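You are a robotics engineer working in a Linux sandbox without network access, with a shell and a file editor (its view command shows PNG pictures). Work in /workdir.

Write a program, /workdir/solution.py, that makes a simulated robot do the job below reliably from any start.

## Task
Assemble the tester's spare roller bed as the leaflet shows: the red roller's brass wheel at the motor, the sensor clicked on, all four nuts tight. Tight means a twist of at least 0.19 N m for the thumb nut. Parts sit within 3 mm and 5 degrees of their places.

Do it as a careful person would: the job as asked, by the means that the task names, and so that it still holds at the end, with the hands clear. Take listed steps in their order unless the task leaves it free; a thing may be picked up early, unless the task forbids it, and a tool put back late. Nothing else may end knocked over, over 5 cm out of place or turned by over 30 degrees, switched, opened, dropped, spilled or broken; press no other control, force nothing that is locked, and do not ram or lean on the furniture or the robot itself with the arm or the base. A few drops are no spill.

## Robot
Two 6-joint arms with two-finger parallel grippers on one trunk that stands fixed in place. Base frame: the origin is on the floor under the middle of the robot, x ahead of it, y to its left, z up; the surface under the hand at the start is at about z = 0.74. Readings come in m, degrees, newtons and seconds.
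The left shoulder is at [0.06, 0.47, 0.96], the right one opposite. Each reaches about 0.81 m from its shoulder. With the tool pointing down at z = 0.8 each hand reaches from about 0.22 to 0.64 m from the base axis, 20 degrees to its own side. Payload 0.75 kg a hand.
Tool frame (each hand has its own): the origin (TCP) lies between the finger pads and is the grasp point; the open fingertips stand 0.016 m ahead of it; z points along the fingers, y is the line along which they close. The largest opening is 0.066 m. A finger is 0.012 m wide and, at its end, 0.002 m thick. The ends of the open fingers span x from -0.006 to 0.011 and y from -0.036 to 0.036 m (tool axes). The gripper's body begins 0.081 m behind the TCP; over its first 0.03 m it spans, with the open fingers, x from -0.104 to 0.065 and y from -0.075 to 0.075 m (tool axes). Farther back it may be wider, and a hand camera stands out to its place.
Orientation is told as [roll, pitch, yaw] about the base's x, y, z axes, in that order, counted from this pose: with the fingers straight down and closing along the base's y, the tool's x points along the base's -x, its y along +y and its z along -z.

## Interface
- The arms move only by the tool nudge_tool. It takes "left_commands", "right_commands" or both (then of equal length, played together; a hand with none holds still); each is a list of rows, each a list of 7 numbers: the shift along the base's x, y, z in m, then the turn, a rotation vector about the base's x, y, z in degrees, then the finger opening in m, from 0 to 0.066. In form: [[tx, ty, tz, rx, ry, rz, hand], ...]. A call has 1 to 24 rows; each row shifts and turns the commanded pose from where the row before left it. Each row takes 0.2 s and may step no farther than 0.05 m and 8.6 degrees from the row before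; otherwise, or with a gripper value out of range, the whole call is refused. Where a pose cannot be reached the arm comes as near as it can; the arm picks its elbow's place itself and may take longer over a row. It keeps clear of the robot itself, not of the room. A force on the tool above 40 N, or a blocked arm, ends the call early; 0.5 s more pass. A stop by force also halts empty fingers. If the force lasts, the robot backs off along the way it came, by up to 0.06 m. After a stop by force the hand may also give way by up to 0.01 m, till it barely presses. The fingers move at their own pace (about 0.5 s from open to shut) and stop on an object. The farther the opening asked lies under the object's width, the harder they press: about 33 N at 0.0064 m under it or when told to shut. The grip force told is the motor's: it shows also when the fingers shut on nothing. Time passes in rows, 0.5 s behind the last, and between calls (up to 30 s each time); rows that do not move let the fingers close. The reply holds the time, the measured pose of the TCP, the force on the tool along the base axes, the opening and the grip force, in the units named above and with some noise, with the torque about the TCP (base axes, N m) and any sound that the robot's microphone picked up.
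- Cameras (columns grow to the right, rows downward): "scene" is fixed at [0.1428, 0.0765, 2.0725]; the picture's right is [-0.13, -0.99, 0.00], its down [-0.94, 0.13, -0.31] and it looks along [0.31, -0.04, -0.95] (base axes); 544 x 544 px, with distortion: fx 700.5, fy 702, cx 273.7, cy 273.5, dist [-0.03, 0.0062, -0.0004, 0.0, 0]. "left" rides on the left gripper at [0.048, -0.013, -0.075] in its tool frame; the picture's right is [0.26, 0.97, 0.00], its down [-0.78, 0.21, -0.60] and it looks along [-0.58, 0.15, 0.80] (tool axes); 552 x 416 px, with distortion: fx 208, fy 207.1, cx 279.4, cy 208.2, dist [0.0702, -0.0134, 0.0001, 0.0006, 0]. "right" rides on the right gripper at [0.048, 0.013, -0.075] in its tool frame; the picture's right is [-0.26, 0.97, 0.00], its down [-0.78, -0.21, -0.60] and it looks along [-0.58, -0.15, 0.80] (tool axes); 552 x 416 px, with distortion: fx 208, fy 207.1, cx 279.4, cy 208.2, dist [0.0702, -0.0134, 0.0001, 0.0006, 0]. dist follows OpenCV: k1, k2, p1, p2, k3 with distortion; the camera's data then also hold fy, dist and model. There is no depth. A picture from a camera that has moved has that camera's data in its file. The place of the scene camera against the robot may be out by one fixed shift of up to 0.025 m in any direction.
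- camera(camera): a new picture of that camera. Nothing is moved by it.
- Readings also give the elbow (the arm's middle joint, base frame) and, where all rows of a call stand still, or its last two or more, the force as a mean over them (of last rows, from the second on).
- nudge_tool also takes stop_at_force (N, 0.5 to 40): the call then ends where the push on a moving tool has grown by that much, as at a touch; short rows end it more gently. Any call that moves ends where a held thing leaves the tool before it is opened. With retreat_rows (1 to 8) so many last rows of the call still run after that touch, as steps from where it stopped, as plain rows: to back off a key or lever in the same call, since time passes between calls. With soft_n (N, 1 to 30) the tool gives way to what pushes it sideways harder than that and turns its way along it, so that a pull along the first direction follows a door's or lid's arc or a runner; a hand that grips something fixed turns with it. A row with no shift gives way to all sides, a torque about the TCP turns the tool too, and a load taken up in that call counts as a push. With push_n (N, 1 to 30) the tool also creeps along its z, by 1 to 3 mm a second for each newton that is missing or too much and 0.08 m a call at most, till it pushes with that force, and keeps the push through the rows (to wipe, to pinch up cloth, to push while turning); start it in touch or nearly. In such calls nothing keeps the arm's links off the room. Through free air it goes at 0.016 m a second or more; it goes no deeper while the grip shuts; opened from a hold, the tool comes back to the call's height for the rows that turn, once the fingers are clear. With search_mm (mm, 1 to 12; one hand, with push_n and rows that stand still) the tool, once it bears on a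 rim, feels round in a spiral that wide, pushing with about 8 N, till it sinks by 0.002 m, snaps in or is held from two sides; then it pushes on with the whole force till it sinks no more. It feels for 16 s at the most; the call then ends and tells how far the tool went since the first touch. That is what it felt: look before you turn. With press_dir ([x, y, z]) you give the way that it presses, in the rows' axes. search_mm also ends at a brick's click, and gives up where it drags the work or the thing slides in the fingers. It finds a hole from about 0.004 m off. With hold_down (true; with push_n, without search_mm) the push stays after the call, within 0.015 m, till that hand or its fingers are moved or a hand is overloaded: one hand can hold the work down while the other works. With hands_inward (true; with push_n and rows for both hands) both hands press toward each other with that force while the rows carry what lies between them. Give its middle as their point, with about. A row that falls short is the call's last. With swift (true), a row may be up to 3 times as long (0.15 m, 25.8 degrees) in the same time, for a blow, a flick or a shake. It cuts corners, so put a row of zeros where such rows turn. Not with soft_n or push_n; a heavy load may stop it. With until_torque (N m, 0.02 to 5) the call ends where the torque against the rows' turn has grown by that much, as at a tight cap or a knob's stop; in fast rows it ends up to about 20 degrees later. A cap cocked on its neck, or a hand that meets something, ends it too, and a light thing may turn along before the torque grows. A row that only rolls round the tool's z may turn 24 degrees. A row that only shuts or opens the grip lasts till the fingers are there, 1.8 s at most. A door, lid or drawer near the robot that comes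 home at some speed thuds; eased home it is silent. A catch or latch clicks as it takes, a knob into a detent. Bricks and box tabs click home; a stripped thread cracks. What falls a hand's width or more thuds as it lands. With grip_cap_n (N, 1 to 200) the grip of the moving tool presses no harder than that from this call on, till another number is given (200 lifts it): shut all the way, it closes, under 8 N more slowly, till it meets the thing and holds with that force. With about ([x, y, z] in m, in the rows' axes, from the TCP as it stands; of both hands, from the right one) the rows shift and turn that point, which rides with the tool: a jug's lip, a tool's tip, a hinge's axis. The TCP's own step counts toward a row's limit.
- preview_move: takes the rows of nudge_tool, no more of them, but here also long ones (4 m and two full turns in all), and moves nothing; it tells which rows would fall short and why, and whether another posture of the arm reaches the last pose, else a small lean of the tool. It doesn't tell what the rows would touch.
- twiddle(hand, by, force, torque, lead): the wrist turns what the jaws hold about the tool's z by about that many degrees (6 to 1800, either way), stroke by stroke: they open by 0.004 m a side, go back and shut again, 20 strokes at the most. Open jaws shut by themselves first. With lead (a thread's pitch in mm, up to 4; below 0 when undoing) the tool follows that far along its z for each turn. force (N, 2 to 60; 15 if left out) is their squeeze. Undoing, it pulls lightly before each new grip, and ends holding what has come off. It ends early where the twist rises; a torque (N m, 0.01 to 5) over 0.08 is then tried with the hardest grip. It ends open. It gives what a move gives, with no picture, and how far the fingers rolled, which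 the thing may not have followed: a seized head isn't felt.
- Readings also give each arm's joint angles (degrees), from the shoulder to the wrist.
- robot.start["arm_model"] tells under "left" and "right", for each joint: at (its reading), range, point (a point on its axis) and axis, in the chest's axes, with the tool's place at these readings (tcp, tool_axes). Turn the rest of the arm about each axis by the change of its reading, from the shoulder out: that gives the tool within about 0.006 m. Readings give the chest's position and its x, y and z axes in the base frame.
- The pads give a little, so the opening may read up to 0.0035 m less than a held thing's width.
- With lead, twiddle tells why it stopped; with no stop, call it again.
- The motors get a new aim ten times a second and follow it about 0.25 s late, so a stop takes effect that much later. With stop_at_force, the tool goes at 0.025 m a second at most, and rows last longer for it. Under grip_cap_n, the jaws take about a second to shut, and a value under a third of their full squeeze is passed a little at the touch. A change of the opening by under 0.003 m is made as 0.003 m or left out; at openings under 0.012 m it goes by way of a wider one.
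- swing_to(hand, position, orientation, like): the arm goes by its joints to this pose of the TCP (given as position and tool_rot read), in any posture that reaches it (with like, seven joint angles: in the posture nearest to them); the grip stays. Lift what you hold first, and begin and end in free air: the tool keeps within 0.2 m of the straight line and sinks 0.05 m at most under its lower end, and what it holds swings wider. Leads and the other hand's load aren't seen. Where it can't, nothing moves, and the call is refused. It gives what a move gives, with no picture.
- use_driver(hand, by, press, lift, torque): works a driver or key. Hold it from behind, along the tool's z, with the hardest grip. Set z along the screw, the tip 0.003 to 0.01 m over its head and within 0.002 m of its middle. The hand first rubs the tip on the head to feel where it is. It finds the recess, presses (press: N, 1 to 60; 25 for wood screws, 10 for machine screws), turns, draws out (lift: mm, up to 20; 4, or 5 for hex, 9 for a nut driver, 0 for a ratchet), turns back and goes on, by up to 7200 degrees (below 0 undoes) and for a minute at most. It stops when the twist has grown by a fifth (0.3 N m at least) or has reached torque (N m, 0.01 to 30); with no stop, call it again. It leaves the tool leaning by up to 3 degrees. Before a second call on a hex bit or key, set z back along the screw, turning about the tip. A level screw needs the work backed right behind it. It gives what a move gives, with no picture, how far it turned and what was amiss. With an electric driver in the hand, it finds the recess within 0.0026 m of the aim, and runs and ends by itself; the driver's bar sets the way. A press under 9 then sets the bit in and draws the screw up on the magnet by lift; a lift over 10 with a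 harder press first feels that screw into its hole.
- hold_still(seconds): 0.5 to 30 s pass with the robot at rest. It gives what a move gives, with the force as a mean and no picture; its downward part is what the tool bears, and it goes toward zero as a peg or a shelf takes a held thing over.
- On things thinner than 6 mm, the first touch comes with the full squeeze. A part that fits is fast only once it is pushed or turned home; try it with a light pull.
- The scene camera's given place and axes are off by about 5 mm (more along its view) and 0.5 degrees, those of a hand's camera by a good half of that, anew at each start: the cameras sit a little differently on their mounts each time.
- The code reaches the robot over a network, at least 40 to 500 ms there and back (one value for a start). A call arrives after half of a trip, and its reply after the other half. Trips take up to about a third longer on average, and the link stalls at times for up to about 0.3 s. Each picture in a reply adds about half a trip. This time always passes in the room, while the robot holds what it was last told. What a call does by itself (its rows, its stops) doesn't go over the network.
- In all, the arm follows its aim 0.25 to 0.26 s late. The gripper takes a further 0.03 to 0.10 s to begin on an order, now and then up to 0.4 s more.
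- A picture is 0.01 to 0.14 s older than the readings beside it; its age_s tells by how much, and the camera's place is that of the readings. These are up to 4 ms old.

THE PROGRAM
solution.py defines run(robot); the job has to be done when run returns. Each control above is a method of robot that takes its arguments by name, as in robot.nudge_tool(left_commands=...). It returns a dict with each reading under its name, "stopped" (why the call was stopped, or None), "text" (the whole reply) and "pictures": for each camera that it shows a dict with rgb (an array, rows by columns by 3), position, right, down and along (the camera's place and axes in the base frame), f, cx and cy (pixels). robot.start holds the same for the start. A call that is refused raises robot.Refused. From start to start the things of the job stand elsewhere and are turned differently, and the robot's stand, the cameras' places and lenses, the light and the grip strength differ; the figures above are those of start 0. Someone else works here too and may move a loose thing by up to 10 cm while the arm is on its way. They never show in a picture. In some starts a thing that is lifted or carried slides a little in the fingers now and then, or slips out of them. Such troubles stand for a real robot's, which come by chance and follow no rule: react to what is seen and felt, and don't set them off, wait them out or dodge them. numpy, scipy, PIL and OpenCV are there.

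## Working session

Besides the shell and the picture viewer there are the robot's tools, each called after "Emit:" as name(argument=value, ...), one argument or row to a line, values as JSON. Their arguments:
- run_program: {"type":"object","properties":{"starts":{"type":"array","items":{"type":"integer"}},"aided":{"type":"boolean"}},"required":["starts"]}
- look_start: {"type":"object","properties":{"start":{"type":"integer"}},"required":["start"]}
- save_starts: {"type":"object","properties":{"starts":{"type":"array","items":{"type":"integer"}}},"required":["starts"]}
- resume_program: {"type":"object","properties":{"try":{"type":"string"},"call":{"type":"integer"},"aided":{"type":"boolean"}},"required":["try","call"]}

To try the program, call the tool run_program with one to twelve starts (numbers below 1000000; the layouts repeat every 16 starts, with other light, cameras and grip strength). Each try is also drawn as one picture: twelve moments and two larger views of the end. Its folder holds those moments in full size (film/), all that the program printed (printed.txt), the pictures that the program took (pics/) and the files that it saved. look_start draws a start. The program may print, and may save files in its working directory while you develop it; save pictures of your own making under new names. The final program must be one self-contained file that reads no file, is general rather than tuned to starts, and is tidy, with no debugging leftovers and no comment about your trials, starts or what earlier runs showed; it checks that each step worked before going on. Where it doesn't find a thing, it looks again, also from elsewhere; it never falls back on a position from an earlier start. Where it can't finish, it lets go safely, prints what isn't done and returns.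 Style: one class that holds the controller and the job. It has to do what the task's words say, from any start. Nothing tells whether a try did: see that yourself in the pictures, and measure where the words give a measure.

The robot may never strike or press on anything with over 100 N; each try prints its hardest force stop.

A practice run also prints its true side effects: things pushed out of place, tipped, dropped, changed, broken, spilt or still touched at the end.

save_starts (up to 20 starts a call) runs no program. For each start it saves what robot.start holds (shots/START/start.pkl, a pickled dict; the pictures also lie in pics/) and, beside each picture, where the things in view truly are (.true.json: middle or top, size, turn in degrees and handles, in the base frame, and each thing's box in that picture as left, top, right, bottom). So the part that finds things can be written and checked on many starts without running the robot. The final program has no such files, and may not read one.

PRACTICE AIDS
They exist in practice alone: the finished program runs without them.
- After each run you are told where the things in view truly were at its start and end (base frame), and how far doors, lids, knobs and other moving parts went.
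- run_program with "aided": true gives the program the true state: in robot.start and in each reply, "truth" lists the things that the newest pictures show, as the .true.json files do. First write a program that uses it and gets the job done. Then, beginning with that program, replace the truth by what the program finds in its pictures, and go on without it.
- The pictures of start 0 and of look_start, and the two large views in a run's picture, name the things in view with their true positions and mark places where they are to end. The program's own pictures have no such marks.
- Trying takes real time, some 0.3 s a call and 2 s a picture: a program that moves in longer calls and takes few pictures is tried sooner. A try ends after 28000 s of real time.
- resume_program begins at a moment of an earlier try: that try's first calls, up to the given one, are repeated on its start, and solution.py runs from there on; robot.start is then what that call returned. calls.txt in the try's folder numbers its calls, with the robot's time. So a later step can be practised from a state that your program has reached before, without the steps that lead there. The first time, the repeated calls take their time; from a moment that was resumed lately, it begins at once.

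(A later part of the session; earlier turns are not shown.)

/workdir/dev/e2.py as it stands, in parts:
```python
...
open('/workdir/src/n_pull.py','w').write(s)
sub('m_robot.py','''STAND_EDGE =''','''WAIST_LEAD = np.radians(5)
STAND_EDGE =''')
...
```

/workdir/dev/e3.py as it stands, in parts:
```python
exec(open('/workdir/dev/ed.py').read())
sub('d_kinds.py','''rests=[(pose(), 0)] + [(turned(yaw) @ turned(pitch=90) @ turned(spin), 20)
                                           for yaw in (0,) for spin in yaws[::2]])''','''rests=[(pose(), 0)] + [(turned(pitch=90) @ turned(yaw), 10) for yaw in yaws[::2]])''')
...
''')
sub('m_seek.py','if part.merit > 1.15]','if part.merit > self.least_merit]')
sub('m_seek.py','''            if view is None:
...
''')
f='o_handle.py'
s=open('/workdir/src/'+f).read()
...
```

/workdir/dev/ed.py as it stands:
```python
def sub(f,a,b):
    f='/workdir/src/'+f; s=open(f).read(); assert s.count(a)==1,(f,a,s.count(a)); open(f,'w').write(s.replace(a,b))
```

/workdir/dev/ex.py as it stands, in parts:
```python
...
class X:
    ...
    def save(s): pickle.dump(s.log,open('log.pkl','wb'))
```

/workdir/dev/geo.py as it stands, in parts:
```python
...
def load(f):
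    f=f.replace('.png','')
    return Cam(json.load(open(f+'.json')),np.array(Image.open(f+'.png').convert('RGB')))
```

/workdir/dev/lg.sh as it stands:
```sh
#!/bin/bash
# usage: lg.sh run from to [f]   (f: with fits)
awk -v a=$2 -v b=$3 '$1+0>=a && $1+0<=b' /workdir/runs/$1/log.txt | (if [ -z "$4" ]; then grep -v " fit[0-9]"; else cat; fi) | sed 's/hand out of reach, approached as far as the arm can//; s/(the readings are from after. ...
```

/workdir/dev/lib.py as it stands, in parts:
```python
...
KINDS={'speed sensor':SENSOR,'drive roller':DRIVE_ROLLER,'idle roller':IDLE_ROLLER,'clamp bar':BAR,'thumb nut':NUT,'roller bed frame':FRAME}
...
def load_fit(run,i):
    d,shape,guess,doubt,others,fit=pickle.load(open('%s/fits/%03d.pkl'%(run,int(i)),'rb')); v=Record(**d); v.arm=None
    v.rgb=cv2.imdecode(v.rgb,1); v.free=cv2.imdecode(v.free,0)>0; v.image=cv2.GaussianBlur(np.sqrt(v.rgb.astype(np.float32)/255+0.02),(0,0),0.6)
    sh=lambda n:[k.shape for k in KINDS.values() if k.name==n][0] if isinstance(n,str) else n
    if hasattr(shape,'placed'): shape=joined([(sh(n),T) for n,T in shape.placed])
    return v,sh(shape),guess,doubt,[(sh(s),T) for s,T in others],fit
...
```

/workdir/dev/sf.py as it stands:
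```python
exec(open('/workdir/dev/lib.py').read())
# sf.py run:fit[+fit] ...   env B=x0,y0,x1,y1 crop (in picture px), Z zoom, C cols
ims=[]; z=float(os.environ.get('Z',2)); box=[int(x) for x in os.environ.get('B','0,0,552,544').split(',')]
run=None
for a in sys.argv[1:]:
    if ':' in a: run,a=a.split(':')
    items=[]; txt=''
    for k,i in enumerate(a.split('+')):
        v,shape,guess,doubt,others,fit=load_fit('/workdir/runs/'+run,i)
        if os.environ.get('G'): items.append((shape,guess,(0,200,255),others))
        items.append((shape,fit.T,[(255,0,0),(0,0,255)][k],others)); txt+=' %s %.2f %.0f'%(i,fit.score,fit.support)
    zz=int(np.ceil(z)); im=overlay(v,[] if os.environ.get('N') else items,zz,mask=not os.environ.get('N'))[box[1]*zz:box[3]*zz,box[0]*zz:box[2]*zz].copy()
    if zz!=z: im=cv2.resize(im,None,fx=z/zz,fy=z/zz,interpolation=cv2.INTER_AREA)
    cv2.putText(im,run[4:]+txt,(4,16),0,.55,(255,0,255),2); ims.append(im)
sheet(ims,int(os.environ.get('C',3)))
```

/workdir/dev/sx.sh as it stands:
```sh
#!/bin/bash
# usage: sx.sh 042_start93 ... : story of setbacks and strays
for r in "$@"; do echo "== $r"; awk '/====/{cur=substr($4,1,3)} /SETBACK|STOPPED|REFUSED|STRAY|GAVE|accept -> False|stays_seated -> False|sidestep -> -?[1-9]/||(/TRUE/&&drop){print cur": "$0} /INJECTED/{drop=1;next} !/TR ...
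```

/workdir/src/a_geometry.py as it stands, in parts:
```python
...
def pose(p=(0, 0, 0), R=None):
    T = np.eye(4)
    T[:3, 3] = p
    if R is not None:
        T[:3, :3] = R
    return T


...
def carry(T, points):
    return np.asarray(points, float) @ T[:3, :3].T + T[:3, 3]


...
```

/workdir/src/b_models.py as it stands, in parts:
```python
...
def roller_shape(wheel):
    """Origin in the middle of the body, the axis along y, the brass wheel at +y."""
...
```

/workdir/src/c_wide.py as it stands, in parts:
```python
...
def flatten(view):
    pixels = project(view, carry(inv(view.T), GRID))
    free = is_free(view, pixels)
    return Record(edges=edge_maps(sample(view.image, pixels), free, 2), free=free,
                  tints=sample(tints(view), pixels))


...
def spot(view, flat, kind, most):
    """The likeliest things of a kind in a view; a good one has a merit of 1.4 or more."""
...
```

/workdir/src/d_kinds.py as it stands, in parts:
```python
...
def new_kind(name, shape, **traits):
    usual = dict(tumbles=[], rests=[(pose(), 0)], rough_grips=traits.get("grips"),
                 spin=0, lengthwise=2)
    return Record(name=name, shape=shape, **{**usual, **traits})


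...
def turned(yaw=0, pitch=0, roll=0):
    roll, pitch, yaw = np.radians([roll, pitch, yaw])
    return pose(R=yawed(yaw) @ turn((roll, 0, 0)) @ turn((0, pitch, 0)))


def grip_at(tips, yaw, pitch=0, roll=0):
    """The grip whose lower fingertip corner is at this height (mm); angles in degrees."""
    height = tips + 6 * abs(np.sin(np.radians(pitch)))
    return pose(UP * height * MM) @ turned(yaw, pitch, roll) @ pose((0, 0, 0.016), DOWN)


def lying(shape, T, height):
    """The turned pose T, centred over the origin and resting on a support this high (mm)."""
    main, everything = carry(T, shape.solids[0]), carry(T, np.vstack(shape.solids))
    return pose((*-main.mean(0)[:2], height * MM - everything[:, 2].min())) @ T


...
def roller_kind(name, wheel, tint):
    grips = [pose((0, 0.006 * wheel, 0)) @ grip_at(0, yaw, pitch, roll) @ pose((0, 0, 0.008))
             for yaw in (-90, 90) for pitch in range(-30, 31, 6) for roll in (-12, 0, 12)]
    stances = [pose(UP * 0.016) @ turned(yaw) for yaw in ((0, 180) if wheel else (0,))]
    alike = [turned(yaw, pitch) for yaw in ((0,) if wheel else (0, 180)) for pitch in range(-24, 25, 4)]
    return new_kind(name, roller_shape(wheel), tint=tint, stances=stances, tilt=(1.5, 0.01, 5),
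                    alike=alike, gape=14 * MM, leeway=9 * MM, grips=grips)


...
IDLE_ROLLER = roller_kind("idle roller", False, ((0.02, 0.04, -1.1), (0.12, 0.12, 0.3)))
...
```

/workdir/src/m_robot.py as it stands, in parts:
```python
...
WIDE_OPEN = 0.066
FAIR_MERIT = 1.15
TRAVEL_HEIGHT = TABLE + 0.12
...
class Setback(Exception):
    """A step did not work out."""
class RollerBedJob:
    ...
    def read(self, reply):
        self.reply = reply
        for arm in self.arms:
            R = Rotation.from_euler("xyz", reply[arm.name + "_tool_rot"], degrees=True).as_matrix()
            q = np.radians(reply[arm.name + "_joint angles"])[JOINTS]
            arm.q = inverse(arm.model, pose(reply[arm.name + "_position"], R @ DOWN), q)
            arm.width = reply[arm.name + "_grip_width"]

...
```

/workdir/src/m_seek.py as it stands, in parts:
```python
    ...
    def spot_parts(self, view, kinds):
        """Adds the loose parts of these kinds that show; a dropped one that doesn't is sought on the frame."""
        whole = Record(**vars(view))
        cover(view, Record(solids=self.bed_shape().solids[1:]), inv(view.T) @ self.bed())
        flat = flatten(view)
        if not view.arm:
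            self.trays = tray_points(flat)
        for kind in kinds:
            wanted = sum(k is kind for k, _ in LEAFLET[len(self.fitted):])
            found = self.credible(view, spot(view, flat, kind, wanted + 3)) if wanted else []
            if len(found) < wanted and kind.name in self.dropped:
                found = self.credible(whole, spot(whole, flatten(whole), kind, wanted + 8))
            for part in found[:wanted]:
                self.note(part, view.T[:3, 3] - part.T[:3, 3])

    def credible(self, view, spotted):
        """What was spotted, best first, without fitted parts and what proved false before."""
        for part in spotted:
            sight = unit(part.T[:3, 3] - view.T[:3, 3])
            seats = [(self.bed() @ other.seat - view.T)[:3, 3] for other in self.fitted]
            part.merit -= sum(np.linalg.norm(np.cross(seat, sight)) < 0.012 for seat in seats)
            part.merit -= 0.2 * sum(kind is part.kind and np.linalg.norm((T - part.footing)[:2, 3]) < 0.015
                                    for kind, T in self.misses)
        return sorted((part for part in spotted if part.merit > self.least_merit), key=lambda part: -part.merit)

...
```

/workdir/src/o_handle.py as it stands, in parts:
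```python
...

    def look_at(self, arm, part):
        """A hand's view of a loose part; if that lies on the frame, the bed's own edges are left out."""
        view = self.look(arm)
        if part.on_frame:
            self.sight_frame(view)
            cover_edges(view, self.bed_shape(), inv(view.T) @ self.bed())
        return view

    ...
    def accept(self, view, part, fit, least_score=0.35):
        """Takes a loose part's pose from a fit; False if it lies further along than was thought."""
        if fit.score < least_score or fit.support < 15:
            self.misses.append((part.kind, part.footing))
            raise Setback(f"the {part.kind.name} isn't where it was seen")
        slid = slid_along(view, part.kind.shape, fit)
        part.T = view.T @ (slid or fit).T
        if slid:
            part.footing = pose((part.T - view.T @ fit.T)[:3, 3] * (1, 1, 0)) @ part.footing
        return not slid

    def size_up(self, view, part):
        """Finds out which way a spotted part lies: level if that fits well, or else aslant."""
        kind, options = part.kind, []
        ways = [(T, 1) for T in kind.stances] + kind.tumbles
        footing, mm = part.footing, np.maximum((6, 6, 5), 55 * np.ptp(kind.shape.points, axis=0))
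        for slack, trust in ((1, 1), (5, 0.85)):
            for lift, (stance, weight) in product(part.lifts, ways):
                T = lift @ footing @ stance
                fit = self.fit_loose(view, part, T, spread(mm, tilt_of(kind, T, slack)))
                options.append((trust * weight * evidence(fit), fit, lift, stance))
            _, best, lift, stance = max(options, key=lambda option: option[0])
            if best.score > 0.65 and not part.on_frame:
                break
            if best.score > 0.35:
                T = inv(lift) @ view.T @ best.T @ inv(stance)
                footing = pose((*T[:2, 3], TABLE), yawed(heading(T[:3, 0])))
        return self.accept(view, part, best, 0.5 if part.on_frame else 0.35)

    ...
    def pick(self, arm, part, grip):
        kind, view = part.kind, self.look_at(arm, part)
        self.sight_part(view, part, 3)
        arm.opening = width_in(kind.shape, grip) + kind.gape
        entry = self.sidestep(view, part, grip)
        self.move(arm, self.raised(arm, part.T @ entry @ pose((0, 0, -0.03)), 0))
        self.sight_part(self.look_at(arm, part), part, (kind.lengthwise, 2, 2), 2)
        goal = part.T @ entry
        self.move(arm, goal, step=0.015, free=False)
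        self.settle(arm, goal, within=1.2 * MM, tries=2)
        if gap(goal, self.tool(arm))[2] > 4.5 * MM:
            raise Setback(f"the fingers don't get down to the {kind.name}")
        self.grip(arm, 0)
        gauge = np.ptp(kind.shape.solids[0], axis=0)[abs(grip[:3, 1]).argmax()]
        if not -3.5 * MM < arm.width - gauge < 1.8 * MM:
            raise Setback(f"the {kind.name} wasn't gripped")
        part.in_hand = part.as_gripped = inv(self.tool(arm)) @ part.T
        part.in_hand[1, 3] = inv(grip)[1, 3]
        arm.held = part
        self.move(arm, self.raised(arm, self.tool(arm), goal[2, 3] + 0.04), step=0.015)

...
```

View /workdir/pics/a.png

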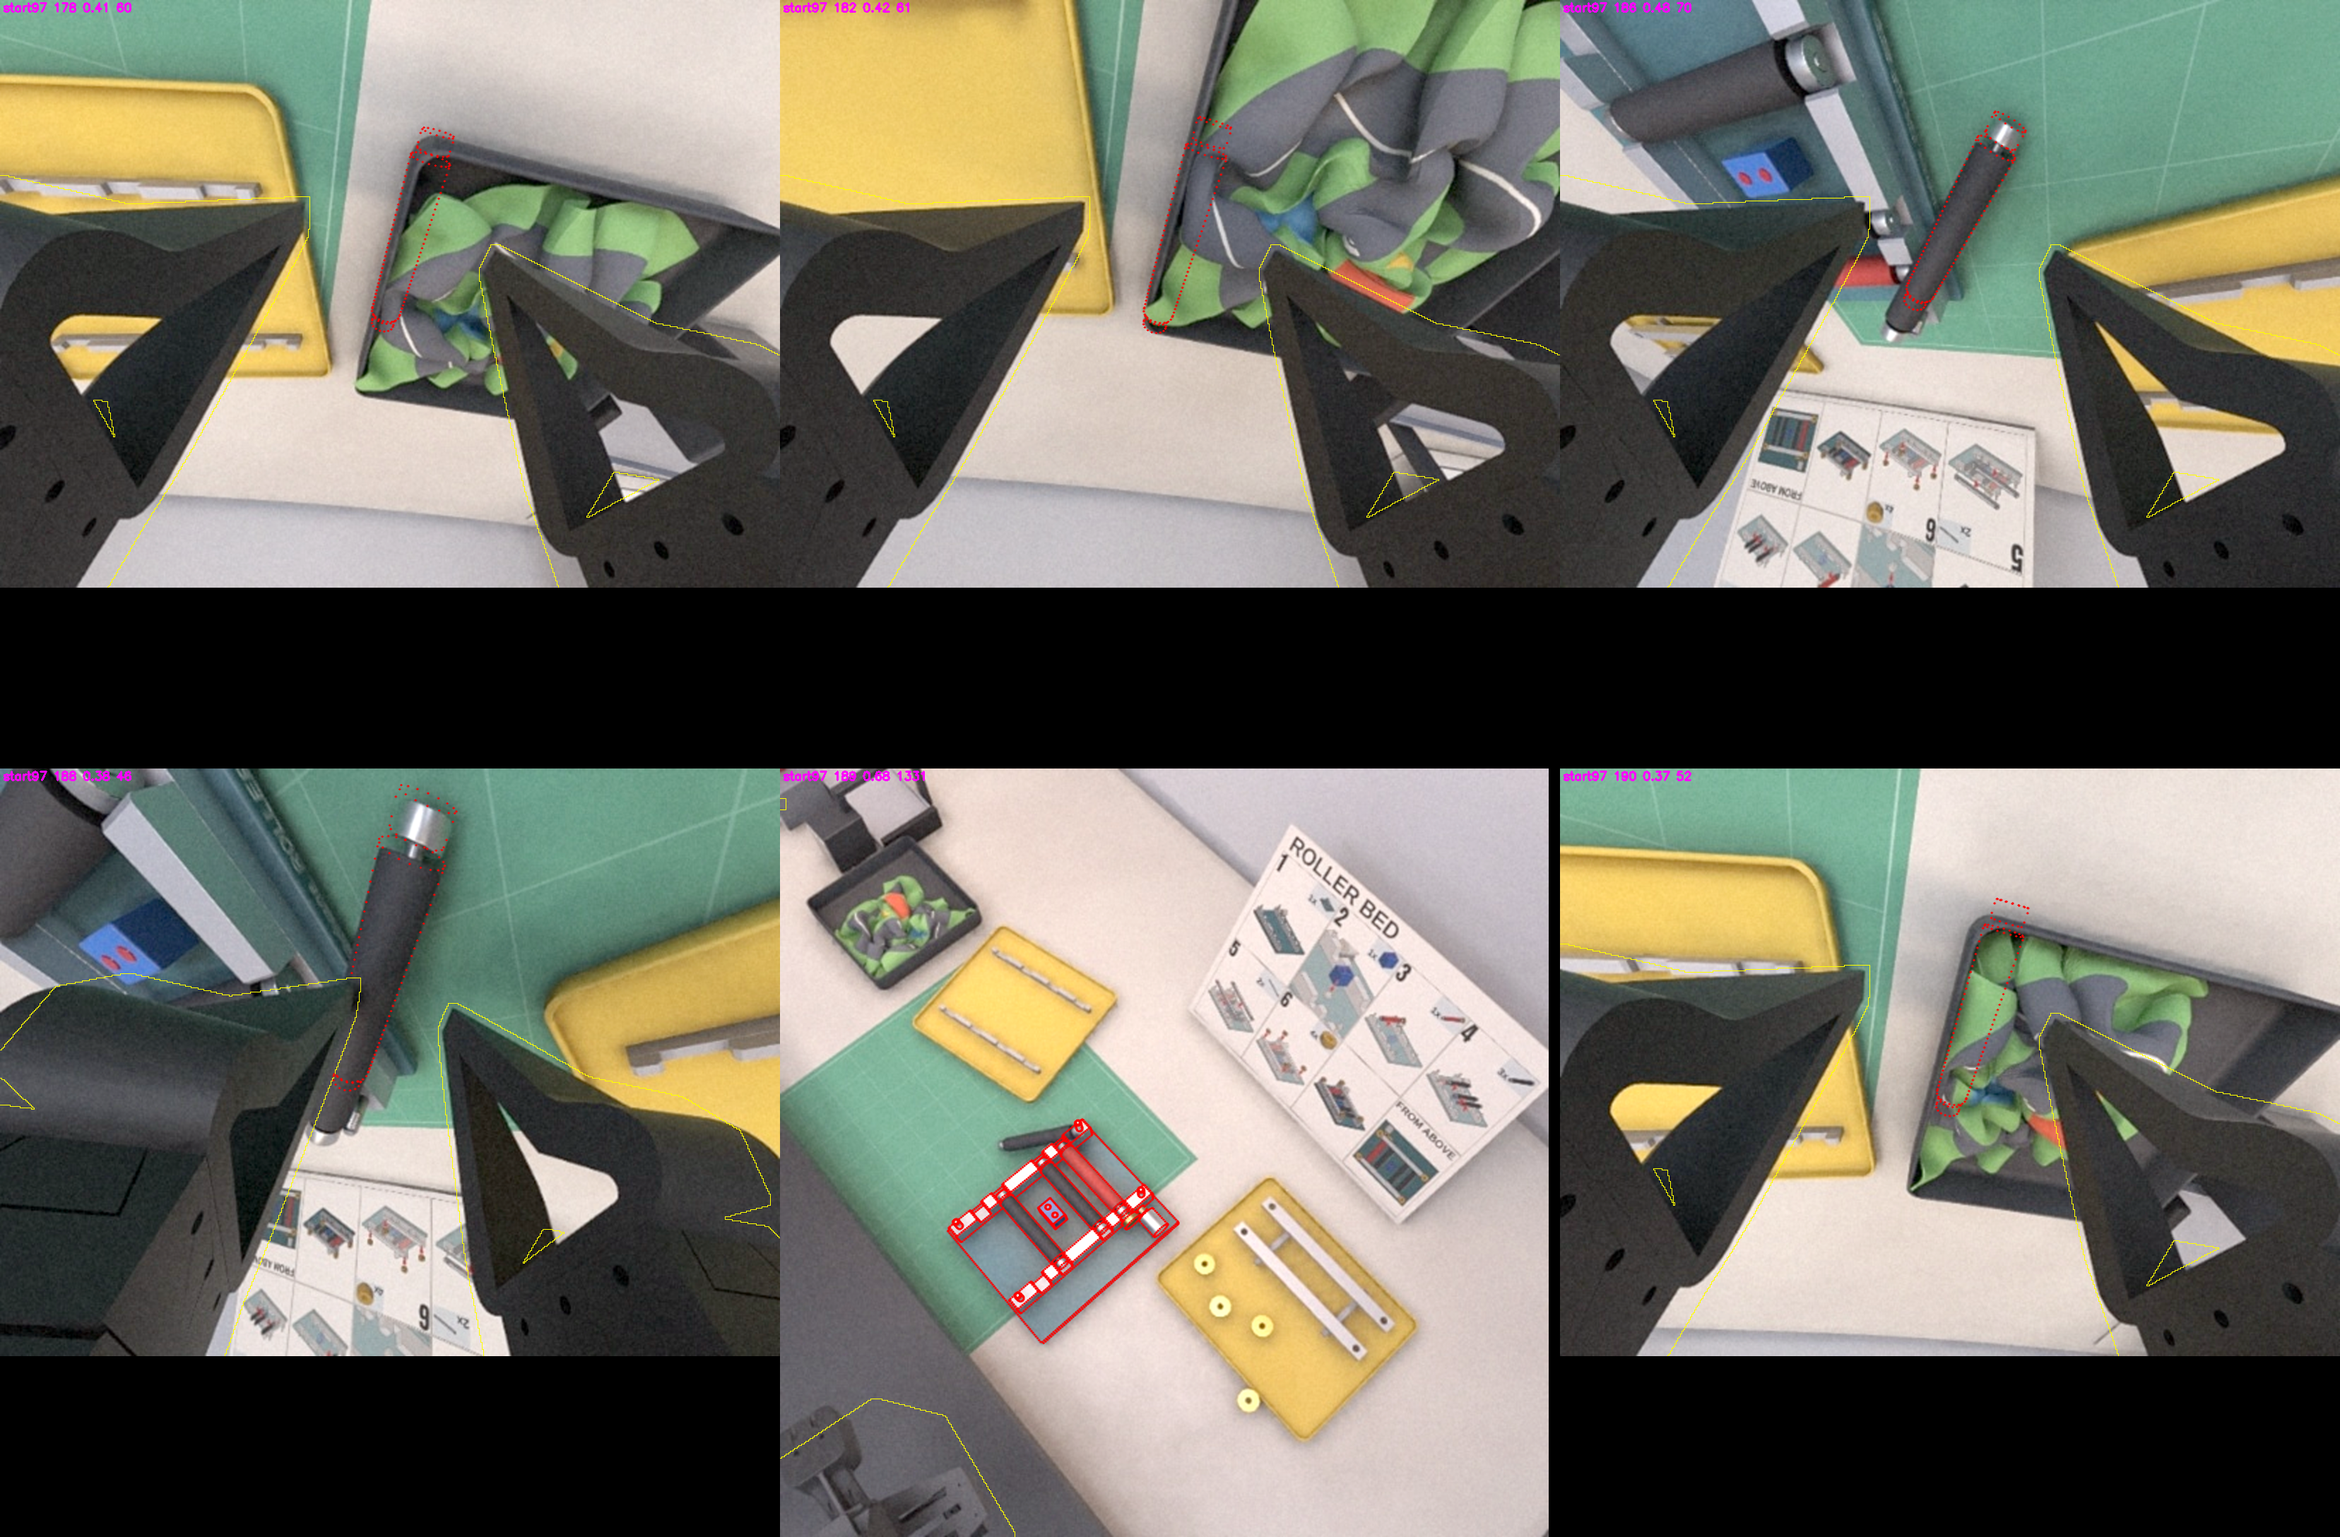

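```bash
cd /workdir; cat > dev/t70.py <<'E'
import glob,re,collections,numpy as np,sys
D=collections.defaultdict(list)
for d in sorted(sum([glob.glob('/workdir/runs/%s_start*'%r) for r in sys.argv[1:]],[])):
    L=open(d+'/log.txt').read().splitlines(); F=[]
    for k,l in enumerate(L):
        m=re.match(r'(\d+) +fit(\d+) (.*) score (\S+) sup (\d+)',l)
        if m: F.append((int(m[1]),m[3],float(m[4]),m[2]))
        if re.match(r'\d+ pick ',l):
            ok=next((x for x in L[k+1:k+14] if 'pick ->' in x or 'SETBACK' in x),'')
            own=[f for f in F if f[0]==F[-1][0]]; b=max(own,key=lambda f:f[2])
            D[F[-1][1],'pick ->' in ok].append((b[2],d[-11:].replace('start',''),b[3]))
for k,v in sorted(D.items()):
    s=np.array([x[0] for x in v]); print(k,len(v),np.percentile(s,[0,2,5,50,95]).round(2),sorted(v)[:4])
E
python3 dev/t70.py 034 037 040 041 042
```

```text
('clamp bar', False) 48 [0.38 0.43 0.46 0.68 0.89] [(0.38, '042_95', '508'), (0.43, '037_26', '95'), (0.45, '042_95', '469'), (0.49, '042_95', '502')]
('clamp bar', True) 162 [0.47 0.53 0.55 0.79 0.9 ] [(0.47, '037_31', '101'), (0.51, '042_93', '96'), (0.52, '037_31', '109'), (0.53, '037_28', '88')]
('idle roller', False) 22 [0.39 0.39 0.4  0.76 0.84] [(0.39, '042_97', '221'), (0.4, '042_97', '217'), (0.41, '042_97', '191'), (0.44, '042_97', '180')]
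('idle roller', True) 194 [0.51 0.71 0.73 0.81 0.87] [(0.51, '042_97', '241'), (0.58, '041_82', '74'), (0.7, '037_22', '57'), (0.71, '/034_7', '42')]
('red roller', False) 5 [0.76 0.76 0.76 0.77 0.81] [(0.76, '041_86', '29'), (0.77, '041_82', '29'), (0.77, '041_88', '29'), (0.81, '034_14', '28')]
('red roller', True) 64 [0.45 0.65 0.71 0.79 0.87] [(0.45, '041_46', '49'), (0.65, '037_29', '22'), (0.66, '042_95', '132'), (0.71, '040_78', '35')]
('sensor', False) 13 [0.58 0.6  0.62 0.71 0.78] [(0.58, '42_100', '165'), (0.65, '42_100', '366'), (0.66, '040_71', '142'), (0.67, '42_100', '34')]
('sensor', True) 77 [0.58 0.64 0.68 0.82 0.88] [(0.58, '/034_5', '17'), (0.64, '037_16', '13'), (0.64, '040_71', '156'), (0.67, '040_71', '116')]
('thumb nut', False) 11 [0.6  0.6  0.6  0.73 0.8 ] [(0.6, '040_78', '153'), (0.61, '42_101', '514'), (0.64, '041_88', '128'), (0.71, '037_21', '140')]
('thumb nut', True) 213 [0.48 0.53 0.58 0.72 0.82] [(0.48, '037_16', '143'), (0.52, '/034_1', '129'), (0.52, '/034_7', '145'), (0.53, '/034_0', '214')]
```

```bash
cd /workdir; python3 - <<'E'
import sys; sys.path.insert(0,'dev')
from ed import sub
sub('o_handle.py','''        return self.accept(view, part, best, 0.5 if part.on_frame else 0.35)''','''        return self.accept(view, part, best, 0.49 - 0.008 * self.attempt)''')
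sub('o_handle.py','''            self.misses.append((part.kind, part.footing))
            raise Setback(f"the {part.kind.name} isn't where it was seen")''','''            raise self.miss(part, "isn't where it was seen")''')
sub('o_handle.py','''            self.misses.append((part.kind, part.footing))
            raise Setback(f"the {part.kind.name} is out of reach")''','''            raise self.miss(part, "is out of reach")''')
sub('o_handle.py','''            raise Setback(f"the {kind.name} wasn't gripped")''','''            raise self.miss(part, "wasn't gripped")''')
sub('o_handle.py','''    def look_at(self''','''    def miss(self, part, reason):
        """A setback that makes what was spotted at this place less credible from now on."""
        self.misses.append((part.kind, part.footing))
        return Setback(f"the {part.kind.name} {reason}")

    def look_at(self''')
sub('d_kinds.py','''    stances = [pose(UP * 0.016) @ turned(yaw) for yaw in ((0, 180) if wheel else (0,))]
''','''    shape, ways = roller_shape(wheel), [turned(yaw) for yaw in ((0, 180) if wheel else (0,))]
    tumbles = [(lying(shape, T @ turned(roll=roll), 2), 0.85) for T in ways for roll in (-16, 16)]
''')
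sub('d_kinds.py','''    return new_kind(name, roller_shape(wheel), tint=tint, stances=stances, tilt=(1.5, 0.01, 5),
                    alike=alike,''','''    return new_kind(name, shape, tint=tint, stances=[pose(UP * 0.016) @ T for T in ways], tumbles=tumbles,
                    tilt=(1.5, 0.01, 5), alike=alike,''')
E
cd /tmp/w; cat > /workdir/dev/t71.py <<'E'
exec(open('/workdir/dev/lib.py').read())
class Un(pickle.Unpickler):
    def persistent_load(s,n): return KINDS[n]
J=RollerBedJob
def test(run,ck,i):
    d='/workdir/runs/'+run; j=J.__new__(J); vars(j).update(Un(open(d+'/ck_%s.pkl'%ck,'rb')).load()[0])
    v,sh,*_=load_fit(d,i); p=[p for p in j.parts if p.kind.shape is sh][0]; p.on_frame=False
    fits=[]; acc=J.accept
    j.accept=lambda v,p,f,l:(fits.append(f),acc(j,v,p,f,l))[1]
    try: r=j.size_up(v,p)
    except Setback as e: r='SETBACK'
    print(run,i,r,'%.2f'%fits[0].score,(p.T[:3,3]*1e3).round(),'tilt %.0f'%np.degrees(np.arccos(min(1,p.T[2,2]))))
test('042_start97',284,185); test('042_start97',262,178); test('042_start97',302,190); test('042_start97',427,240); test('042_start93',208,82)
d='/workdir/runs/042_start97'; j=J.__new__(J); vars(j).update(Un(open(d+'/ck_284.pkl','rb')).load()[0]); j.dropped={'idle roller'}; j.misses=[]
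for i in (184,189):
    v,*_=load_fit(d,i); j.parts=[]; j.spot_parts(v,[IDLE_ROLLER]); print([(p.T[:2,3].round(3),round(p.merit,2),p.on_frame) for p in j.parts])
    print([(p.T[:2,3].round(3),round(p.merit,2)) for p in spot(v,flatten(v),IDLE_ROLLER,5)])
E
python3 /workdir/dev/t71.py
```

```text
042_start97 185 True 0.71 [412.  89. 775.] tilt 26
042_start97 178 SETBACK 0.41 [441. 433. 756.] tilt 0
042_start97 190 SETBACK 0.47 [441. 436. 756.] tilt 0
042_start97 240 True 0.74 [418.  91. 774.] tilt 27
042_start93 82 True 0.73 [ 620. -363.  765.] tilt 5
[(array([0.44, 0.44]), np.float64(1.2), np.False_)]
[(array([0.52, 0.44]), np.float64(1.2)), (array([0.44, 0.44]), np.float64(1.2)), (array([0.57, 0.51]), np.float64(1.1)), (array([0.56, 0.51]), np.float64(0.92)), (array([ 0.53, -0.33]), np.float64(0.83))]
[(array([0.5 , 0.44]), np.float64(1.18), np.False_)]
[(array([0.5 , 0.44]), np.float64(1.18)), (array([0.57, 0.51]), np.float64(1.09)), (array([0.43, 0.44]), np.float64(1.03)), (array([0.56, 0.51]), np.float64(0.95)), (array([ 0.53, -0.33]), np.float64(0.81))]
```

```bash
cd /workdir; python3 - <<'E'
import sys; sys.path.insert(0,'dev')
from ed import sub
sub('m_seek.py','''            if len(found) < wanted and kind.name in self.dropped:''','''            if kind.name in self.dropped and sum(part.merit > GOOD_MERIT for part in found) < wanted:''')
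sub('m_robot.py','''FAIR_MERIT = 1.15''','''FAIR_MERIT, GOOD_MERIT = 1.15, 1.3''')
sub('m_seek.py','''            part.merit -= 0.2 * sum(kind is part.kind and np.linalg.norm((T - part.footing)[:2, 3]) < 0.015
                                    for kind, T in self.misses)
''','''            extent = np.ptp(part.kind.shape.points, axis=0) / 2 + 0.005
            part.merit -= 0.2 * sum(kind is part.kind and all(abs(carry(inv(part.footing), place)) < extent)
                                    for kind, place in self.misses)
''')
sub('o_handle.py','''self.misses.append((part.kind, part.footing))''','''self.misses.append((part.kind, part.footing[:3, 3]))''')
E
dev/lg.sh 042_start95 117 200 | cut -c1-200 | grep -v "find_frame\|recover\|lower ->\|looks_seated" | head -30;  H=40 dev/sx.sh 042_start100
```

```text
117 SETBACK in INJECTED DROP red roller [ 35.08 -79.34 107. ]
120 SETBACK in fit_part : dropped
127 spot_parts -> scene rler(585 19 1.49) iler(582 301 1.52) iler(574 254 1.51) iler(561 158 1.51) cbar(587 -336 1.74) cbar(675 -227 1.34) tnut(362 -363 1.97) tnut(545 -321 1.76) tnut(498 -2
127 fit_part ==== red roller [-67. 0.] t255
127 SETBACK in hover : the red roller is out of reach
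131 spot_parts -> scene rler(585 19 1.29) iler(582 301 1.51) iler(561 158 1.51) iler(574 254 1.50) cbar(587 -336 1.75) cbar(674 -224 1.31) tnut(362 -363 1.96) tnut(545 -321 1.76) tnut(498 -2
131 fit_part ==== red roller [-67. 0.] t261
131 SETBACK in hover : the red roller is out of reach
133 calibrate ====
155 spot_parts -> scene iler(575 253 1.51) iler(583 301 1.51) iler(562 158 1.50) cbar(587 -335 1.75) cbar(675 -227 1.35) tnut(362 -362 1.97) tnut(545 -321 1.77) tnut(499 -283 1.74) tnut(521 
155 fit_part ==== red roller [-67. 0.] t310
156 spot_parts -> scene iler(575 253 1.51) iler(583 301 1.51) iler(562 158 1.50) cbar(587 -335 1.75) cbar(675 -227 1.35) tnut(362 -362 1.97) tnut(545 -321 1.77) tnut(499 -283 1.74) tnut(521 
158 spot_parts -> right iler(575 253 1.51) iler(583 301 1.51) iler(562 158 1.50) cbar(587 -335 1.75) cbar(675 -227 1.35) tnut(362 -362 1.97) tnut(545 -321 1.77) tnut(499 -283 1.74) tnut(521 
160 spot_parts -> right iler(575 253 1.51) iler(583 301 1.51) iler(562 158 1.50) cbar(587 -335 1.75) cbar(675 -227 1.35) tnut(362 -362 1.97) tnut(545 -321 1.77) tnut(499 -283 1.74) tnut(521 
162 spot_parts -> right iler(575 253 1.51) iler(583 301 1.51) iler(562 158 1.50) cbar(587 -335 1.75) cbar(675 -227 1.35) tnut(362 -362 1.97) tnut(545 -321 1.77) tnut(499 -283 1.74) tnut(521 
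164 spot_parts -> right iler(575 253 1.51) iler(583 301 1.51) iler(562 158 1.50) cbar(587 -335 1.75) cbar(675 -227 1.35) tnut(362 -362 1.97) tnut(545 -321 1.77) tnut(499 -283 1.74) tnut(521 
166 spot_parts -> right iler(575 253 1.51) iler(583 301 1.51) iler(562 158 1.50) cbar(587 -335 1.75) cbar(675 -227 1.35) tnut(362 -362 1.97) tnut(545 -321 1.77) tnut(499 -283 1.74) tnut(521 
168 spot_parts -> right iler(575 253 1.51) iler(583 301 1.51) iler(562 158 1.50) cbar(587 -335 1.75) cbar(675 -227 1.35) tnut(362 -362 1.97) tnut(545 -321 1.77) tnut(499 -283 1.74) tnut(521 
171 spot_parts -> left iler(575 253 1.51) iler(583 301 1.51) iler(562 158 1.50) cbar(587 -335 1.75) cbar(675 -227 1.35) tnut(362 -362 1.97) tnut(545 -321 1.77) tnut(499 -283 1.74) tnut(521 -
173 spot_parts -> left iler(575 253 1.51) iler(583 301 1.51) iler(562 158 1.50) cbar(587 -335 1.75) cbar(675 -227 1.35) tnut(362 -362 1.97) tnut(545 -321 1.77) tnut(499 -283 1.74) tnut(521 -
175 spot_parts -> left iler(575 253 1.51) iler(583 301 1.51) iler(562 158 1.50) cbar(587 -335 1.75) cbar(675 -227 1.35) tnut(362 -362 1.97) tnut(545 -321 1.77) tnut(499 -283 1.74) tnut(521 -
177 spot_parts -> left iler(575 253 1.51) iler(583 301 1.51) iler(562 158 1.50) cbar(587 -335 1.75) cbar(675 -227 1.35) tnut(362 -362 1.97) tnut(545 -321 1.77) tnut(499 -283 1.74) tnut(521 -
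179 spot_parts -> left iler(575 253 1.51) iler(583 301 1.51) iler(562 158 1.50) cbar(587 -335 1.75) cbar(675 -227 1.35) tnut(362 -362 1.97) tnut(545 -321 1.77) tnut(499 -283 1.74) tnut(521 -
181 spot_parts -> left iler(575 253 1.51) iler(583 301 1.51) iler(562 158 1.50) cbar(587 -335 1.75) cbar(675 -227 1.35) tnut(362 -362 1.97) tnut(545 -321 1.77) tnut(499 -283 1.74) tnut(521 -
181 SETBACK in find : no red roller was found
186 spot_parts -> scene rler(585 19 1.09) iler(583 301 1.52) iler(575 253 1.51) iler(562 158 1.50) cbar(587 -335 1.76) cbar(675 -227 1.34) tnut(362 -362 1.96) tnut(545 -321 1.76) tnut(499 -2
186 fit_part ==== red roller [-67. 0.] t375
186 SETBACK in hover : the red roller is out of reach
190 spot_parts -> scene rler(562 158 1.08) iler(575 253 1.52) iler(583 301 1.51) iler(562 158 1.50) cbar(587 -335 1.76) cbar(675 -226 1.34) tnut(362 -362 1.97) tnut(545 -321 1.76) tnut(499 -
190 fit_part ==== red roller [-67. 0.] t381
== 042_start100
t58: 42 STOPPED stopped in row 4 (left hand): the arm was blocked ['persist', 'bring_frame_near', 'pull_frame'
sen: 87 INJECTED DROP sensor [ -2 -96 107 ]
sen: 102 accept : the sensor isn't where it was seen
sen: 130 STRAY sensor 1 [87 58 38 ]
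sen: 136 accept : the sensor isn't where it was seen
sen: 187 find : no sensor was found
sen: 192 STRAY sensor 1 [-85 97 38 ]
sen: 197 sidestep -> 6
sen: 199 accept : the sensor isn't where it was seen
sen: 205 STRAY sensor 1 [-94 60 38 ]
sen: 217 pick : the sensor wasn't gripped
sen: 301 hover : the sensor is out of reach
sen: 334 pick : the fingers don't get down to the sensor
sen: 360 accept : the sensor isn't where it was seen
sen: 396 sidestep -> -6
sen: 398 accept : the sensor isn't where it was seen
sen: 398 GAVE UP 0 the sensor isn't where it was seen
```

```bash
cd /workdir; python3 - <<'E'
import sys; sys.path.insert(0,'dev')
from ed import sub
sub('d_kinds.py','''    grips = [pose((0, 0.006 * wheel, 0)) @ grip_at(0, yaw, pitch, roll) @ pose((0, 0, 0.008))
             for yaw in (-90, 90) for pitch in range(-30, 31, 6) for roll in (-12, 0, 12)]
''','''    def grips(lean):
        return [pose((0, 0.006 * wheel, 0)) @ grip_at(0, *angles) @ pose((0, 0, 0.008))
                for angles in product((-90, 90), range(-lean, lean + 1, 6), (-12, 0, 12))]

''')
sub('d_kinds.py','''leeway=9 * MM, grips=grips)''','''leeway=9 * MM,
                    grips=grips(30), rough_grips=grips(48))''')
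E
dev/lg.sh 042_start100 87 103 f | cut -c1-130 | head -36; dev/lg.sh 042_start100 280 400 | grep "pick\|spot_parts\|SETB" | cut -c1-110
```

```text
87 SETBACK in INJECTED DROP sensor [ -2.46 -96.9 107. ]
90 SETBACK in fit_part : dropped
90 recover t208
95 fit27 frame score 0.70 sup 1105 [-0.63 -1.54 -0.53 -0.23 0.06 0.01]
95 find_frame -> [ 0.36 -0. -0.02]
96 spot_parts -> scene ssor(380 -226 1.19) rler(565 298 1.53) iler(568 250 1.56) iler(562 395 1.53) iler(564 346 1.52) cbar(524 -2
96 fit_part ==== sensor [0. 0.] t218
99 fit28 sensor score 0.35 sup 41 [-0.57 -7.19 9.32 0.47 0.12 -6.82]
99 fit29 sensor score 0.51 sup 46 [-1.28 0.07 1.95 6.5 0. 0.02]
99 fit30 sensor score 0.59 sup 69 [-1.75 -2.28 -2.19 6.35 0.22 -0.05]
99 fit31 sensor score 0.43 sup 52 [-1.37 2.41 2.46 0.24 -6.44 0.07]
99 fit32 sensor score 0.60 sup 54 [-1.14 0.35 1.79 0.26 -6.53 -0.38]
99 fit33 sensor score 0.51 sup 44 [-1.24 2.81 -2.83 -0.2 -6.58 0.03]
99 fit34 sensor score 0.67 sup 77 [-0.83 1.81 -2.16 -0.17 -6.87 0.04]
99 fit35 sensor score 0.46 sup 40 [-0.52 6.66 -9.31 0.52 -0.03 6.54]
101 pick right [ 390.66 -229.96 758.61] tilt 90 lean 45 roll -0 yaw 154
102 fit36 sensor score 0.24 sup 34 [-0.61 -0.87 4.11 0.11 8.91 -0.18]
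102 SETBACK in accept : the sensor isn't where it was seen
102 recover t246
281 spot_parts -> scene rler(567 298 1.56) iler(564 396 1.52) iler(565 346 1.51) iler(374 207 1.44) cbar(524 -
282 spot_parts -> scene rler(567 298 1.56) iler(564 396 1.52) iler(565 346 1.51) iler(374 207 1.44) cbar(524 -
284 spot_parts -> right rler(567 298 1.56) iler(564 396 1.52) iler(565 346 1.51) iler(374 207 1.44) cbar(524 -
286 spot_parts -> right rler(567 298 1.56) iler(564 396 1.52) iler(565 346 1.51) iler(374 207 1.44) cbar(524 -
288 spot_parts -> right rler(567 298 1.56) iler(564 396 1.52) iler(565 346 1.51) iler(374 207 1.44) cbar(524 -
290 spot_parts -> right rler(567 298 1.56) iler(564 396 1.52) iler(565 346 1.51) iler(374 207 1.44) cbar(524 -
292 spot_parts -> right rler(567 298 1.56) iler(564 396 1.52) iler(565 346 1.51) iler(374 207 1.44) cbar(524 -
294 spot_parts -> right rler(567 298 1.56) iler(564 396 1.52) iler(565 346 1.51) iler(374 207 1.44) cbar(524 -
297 spot_parts -> left rler(567 298 1.56) iler(564 396 1.52) iler(565 346 1.51) iler(374 207 1.44) cbar(524 -2
299 spot_parts -> left rler(567 298 1.56) iler(564 396 1.52) iler(565 346 1.51) iler(374 207 1.44) cbar(524 -2
301 SETBACK in hover : the sensor is out of reach
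306 spot_parts -> scene rler(567 298 1.57) iler(564 396 1.53) iler(566 347 1.49) iler(375 207 1.43) cbar(524 -
307 spot_parts -> scene rler(567 298 1.57) iler(564 396 1.53) iler(566 347 1.49) iler(375 207 1.43) cbar(524 -
309 spot_parts -> right rler(567 298 1.57) iler(564 396 1.53) iler(566 347 1.49) iler(375 207 1.43) cbar(524 -
311 spot_parts -> right rler(567 298 1.57) iler(564 396 1.53) iler(566 347 1.49) iler(375 207 1.43) cbar(524 -
313 spot_parts -> right rler(567 298 1.57) iler(564 396 1.53) iler(566 347 1.49) iler(375 207 1.43) cbar(524 -
315 spot_parts -> right rler(567 298 1.57) iler(564 396 1.53) iler(566 347 1.49) iler(375 207 1.43) cbar(524 -
317 spot_parts -> right rler(567 298 1.57) iler(564 396 1.53) iler(566 347 1.49) iler(375 207 1.43) cbar(524 -
319 spot_parts -> right rler(567 298 1.57) iler(564 396 1.53) iler(566 347 1.49) iler(375 207 1.43) cbar(524 -
322 spot_parts -> left rler(567 298 1.57) iler(564 396 1.53) iler(566 347 1.49) iler(375 207 1.43) cbar(524 -2
324 spot_parts -> left rler(567 298 1.57) iler(564 396 1.53) iler(566 347 1.49) iler(375 207 1.43) cbar(524 -2
328 pick left [528.28 330.93 749.8 ] tilt 91 lean 46 roll 0 yaw -88
334 SETBACK in pick : the fingers don't get down to the sensor
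340 spot_parts -> scene rler(567 299 1.60) iler(566 348 1.53) iler(564 396 1.53) iler(374 207 1.42) cbar(524 -
341 spot_parts -> scene rler(567 299 1.60) iler(566 348 1.53) iler(564 396 1.53) iler(374 207 1.42) cbar(524 -
343 spot_parts -> right rler(567 299 1.60) iler(566 348 1.53) iler(564 396 1.53) iler(374 207 1.42) cbar(524 -
345 spot_parts -> right rler(567 299 1.60) iler(566 348 1.53) iler(564 396 1.53) iler(374 207 1.42) cbar(524 -
347 spot_parts -> right rler(567 299 1.60) iler(566 348 1.53) iler(564 396 1.53) iler(374 207 1.42) cbar(524 -
349 spot_parts -> right rler(567 299 1.60) iler(566 348 1.53) iler(564 396 1.53) iler(374 207 1.42) cbar(524 -
351 spot_parts -> right rler(567 299 1.60) iler(566 348 1.53) iler(564 396 1.53) iler(374 207 1.42) cbar(524 -
353 spot_parts -> right rler(567 299 1.60) iler(566 348 1.53) iler(564 396 1.53) iler(374 207 1.42) cbar(524 -
356 spot_parts -> left rler(567 299 1.60) iler(566 348 1.53) iler(564 396 1.53) iler(374 207 1.42) cbar(524 -2
359 pick left [605.04 296.35 739.32] tilt 179 lean 45 roll 1 yaw 2
360 SETBACK in accept : the sensor isn't where it was seen
385 spot_parts -> scene rler(567 299 1.50) iler(565 348 1.53) iler(563 396 1.51) iler(374 207 1.45) cbar(523 -
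386 spot_parts -> scene rler(567 299 1.50) iler(565 348 1.53) iler(563 396 1.51) iler(374 207 1.45) cbar(523 -
388 spot_parts -> right rler(567 299 1.50) iler(565 348 1.53) iler(563 396 1.51) iler(374 207 1.45) cbar(523 -
390 spot_parts -> right rler(567 299 1.50) iler(565 348 1.53) iler(563 396 1.51) iler(374 207 1.45) cbar(523 -
392 spot_parts -> right rler(567 299 1.50) iler(565 348 1.53) iler(563 396 1.51) iler(374 207 1.45) cbar(523 -
395 pick right [ 386.68 -235.28 753.45] tilt 109 lean 19 roll 5 yaw 144
398 SETBACK in accept : the sensor isn't where it was seen
```

```bash
cd /workdir; Z=4 C=3 B=200,60,380,260 python3 dev/sf.py 042_start100:34 36; cp pics/a.png pics/b.png; N=1 Z=4 C=3 B=200,60,380,260 python3 dev/sf.py 042_start100:34 36; python3 -c "
from PIL import Image; import numpy as np
Image.fromarray(np.vstack([np.array(Image.open('/workdir/pics/%s.png'%k))[:,:1440] for k in 'ba'])).save('/workdir/pics/a.png')"
```

```text
(no output)
```

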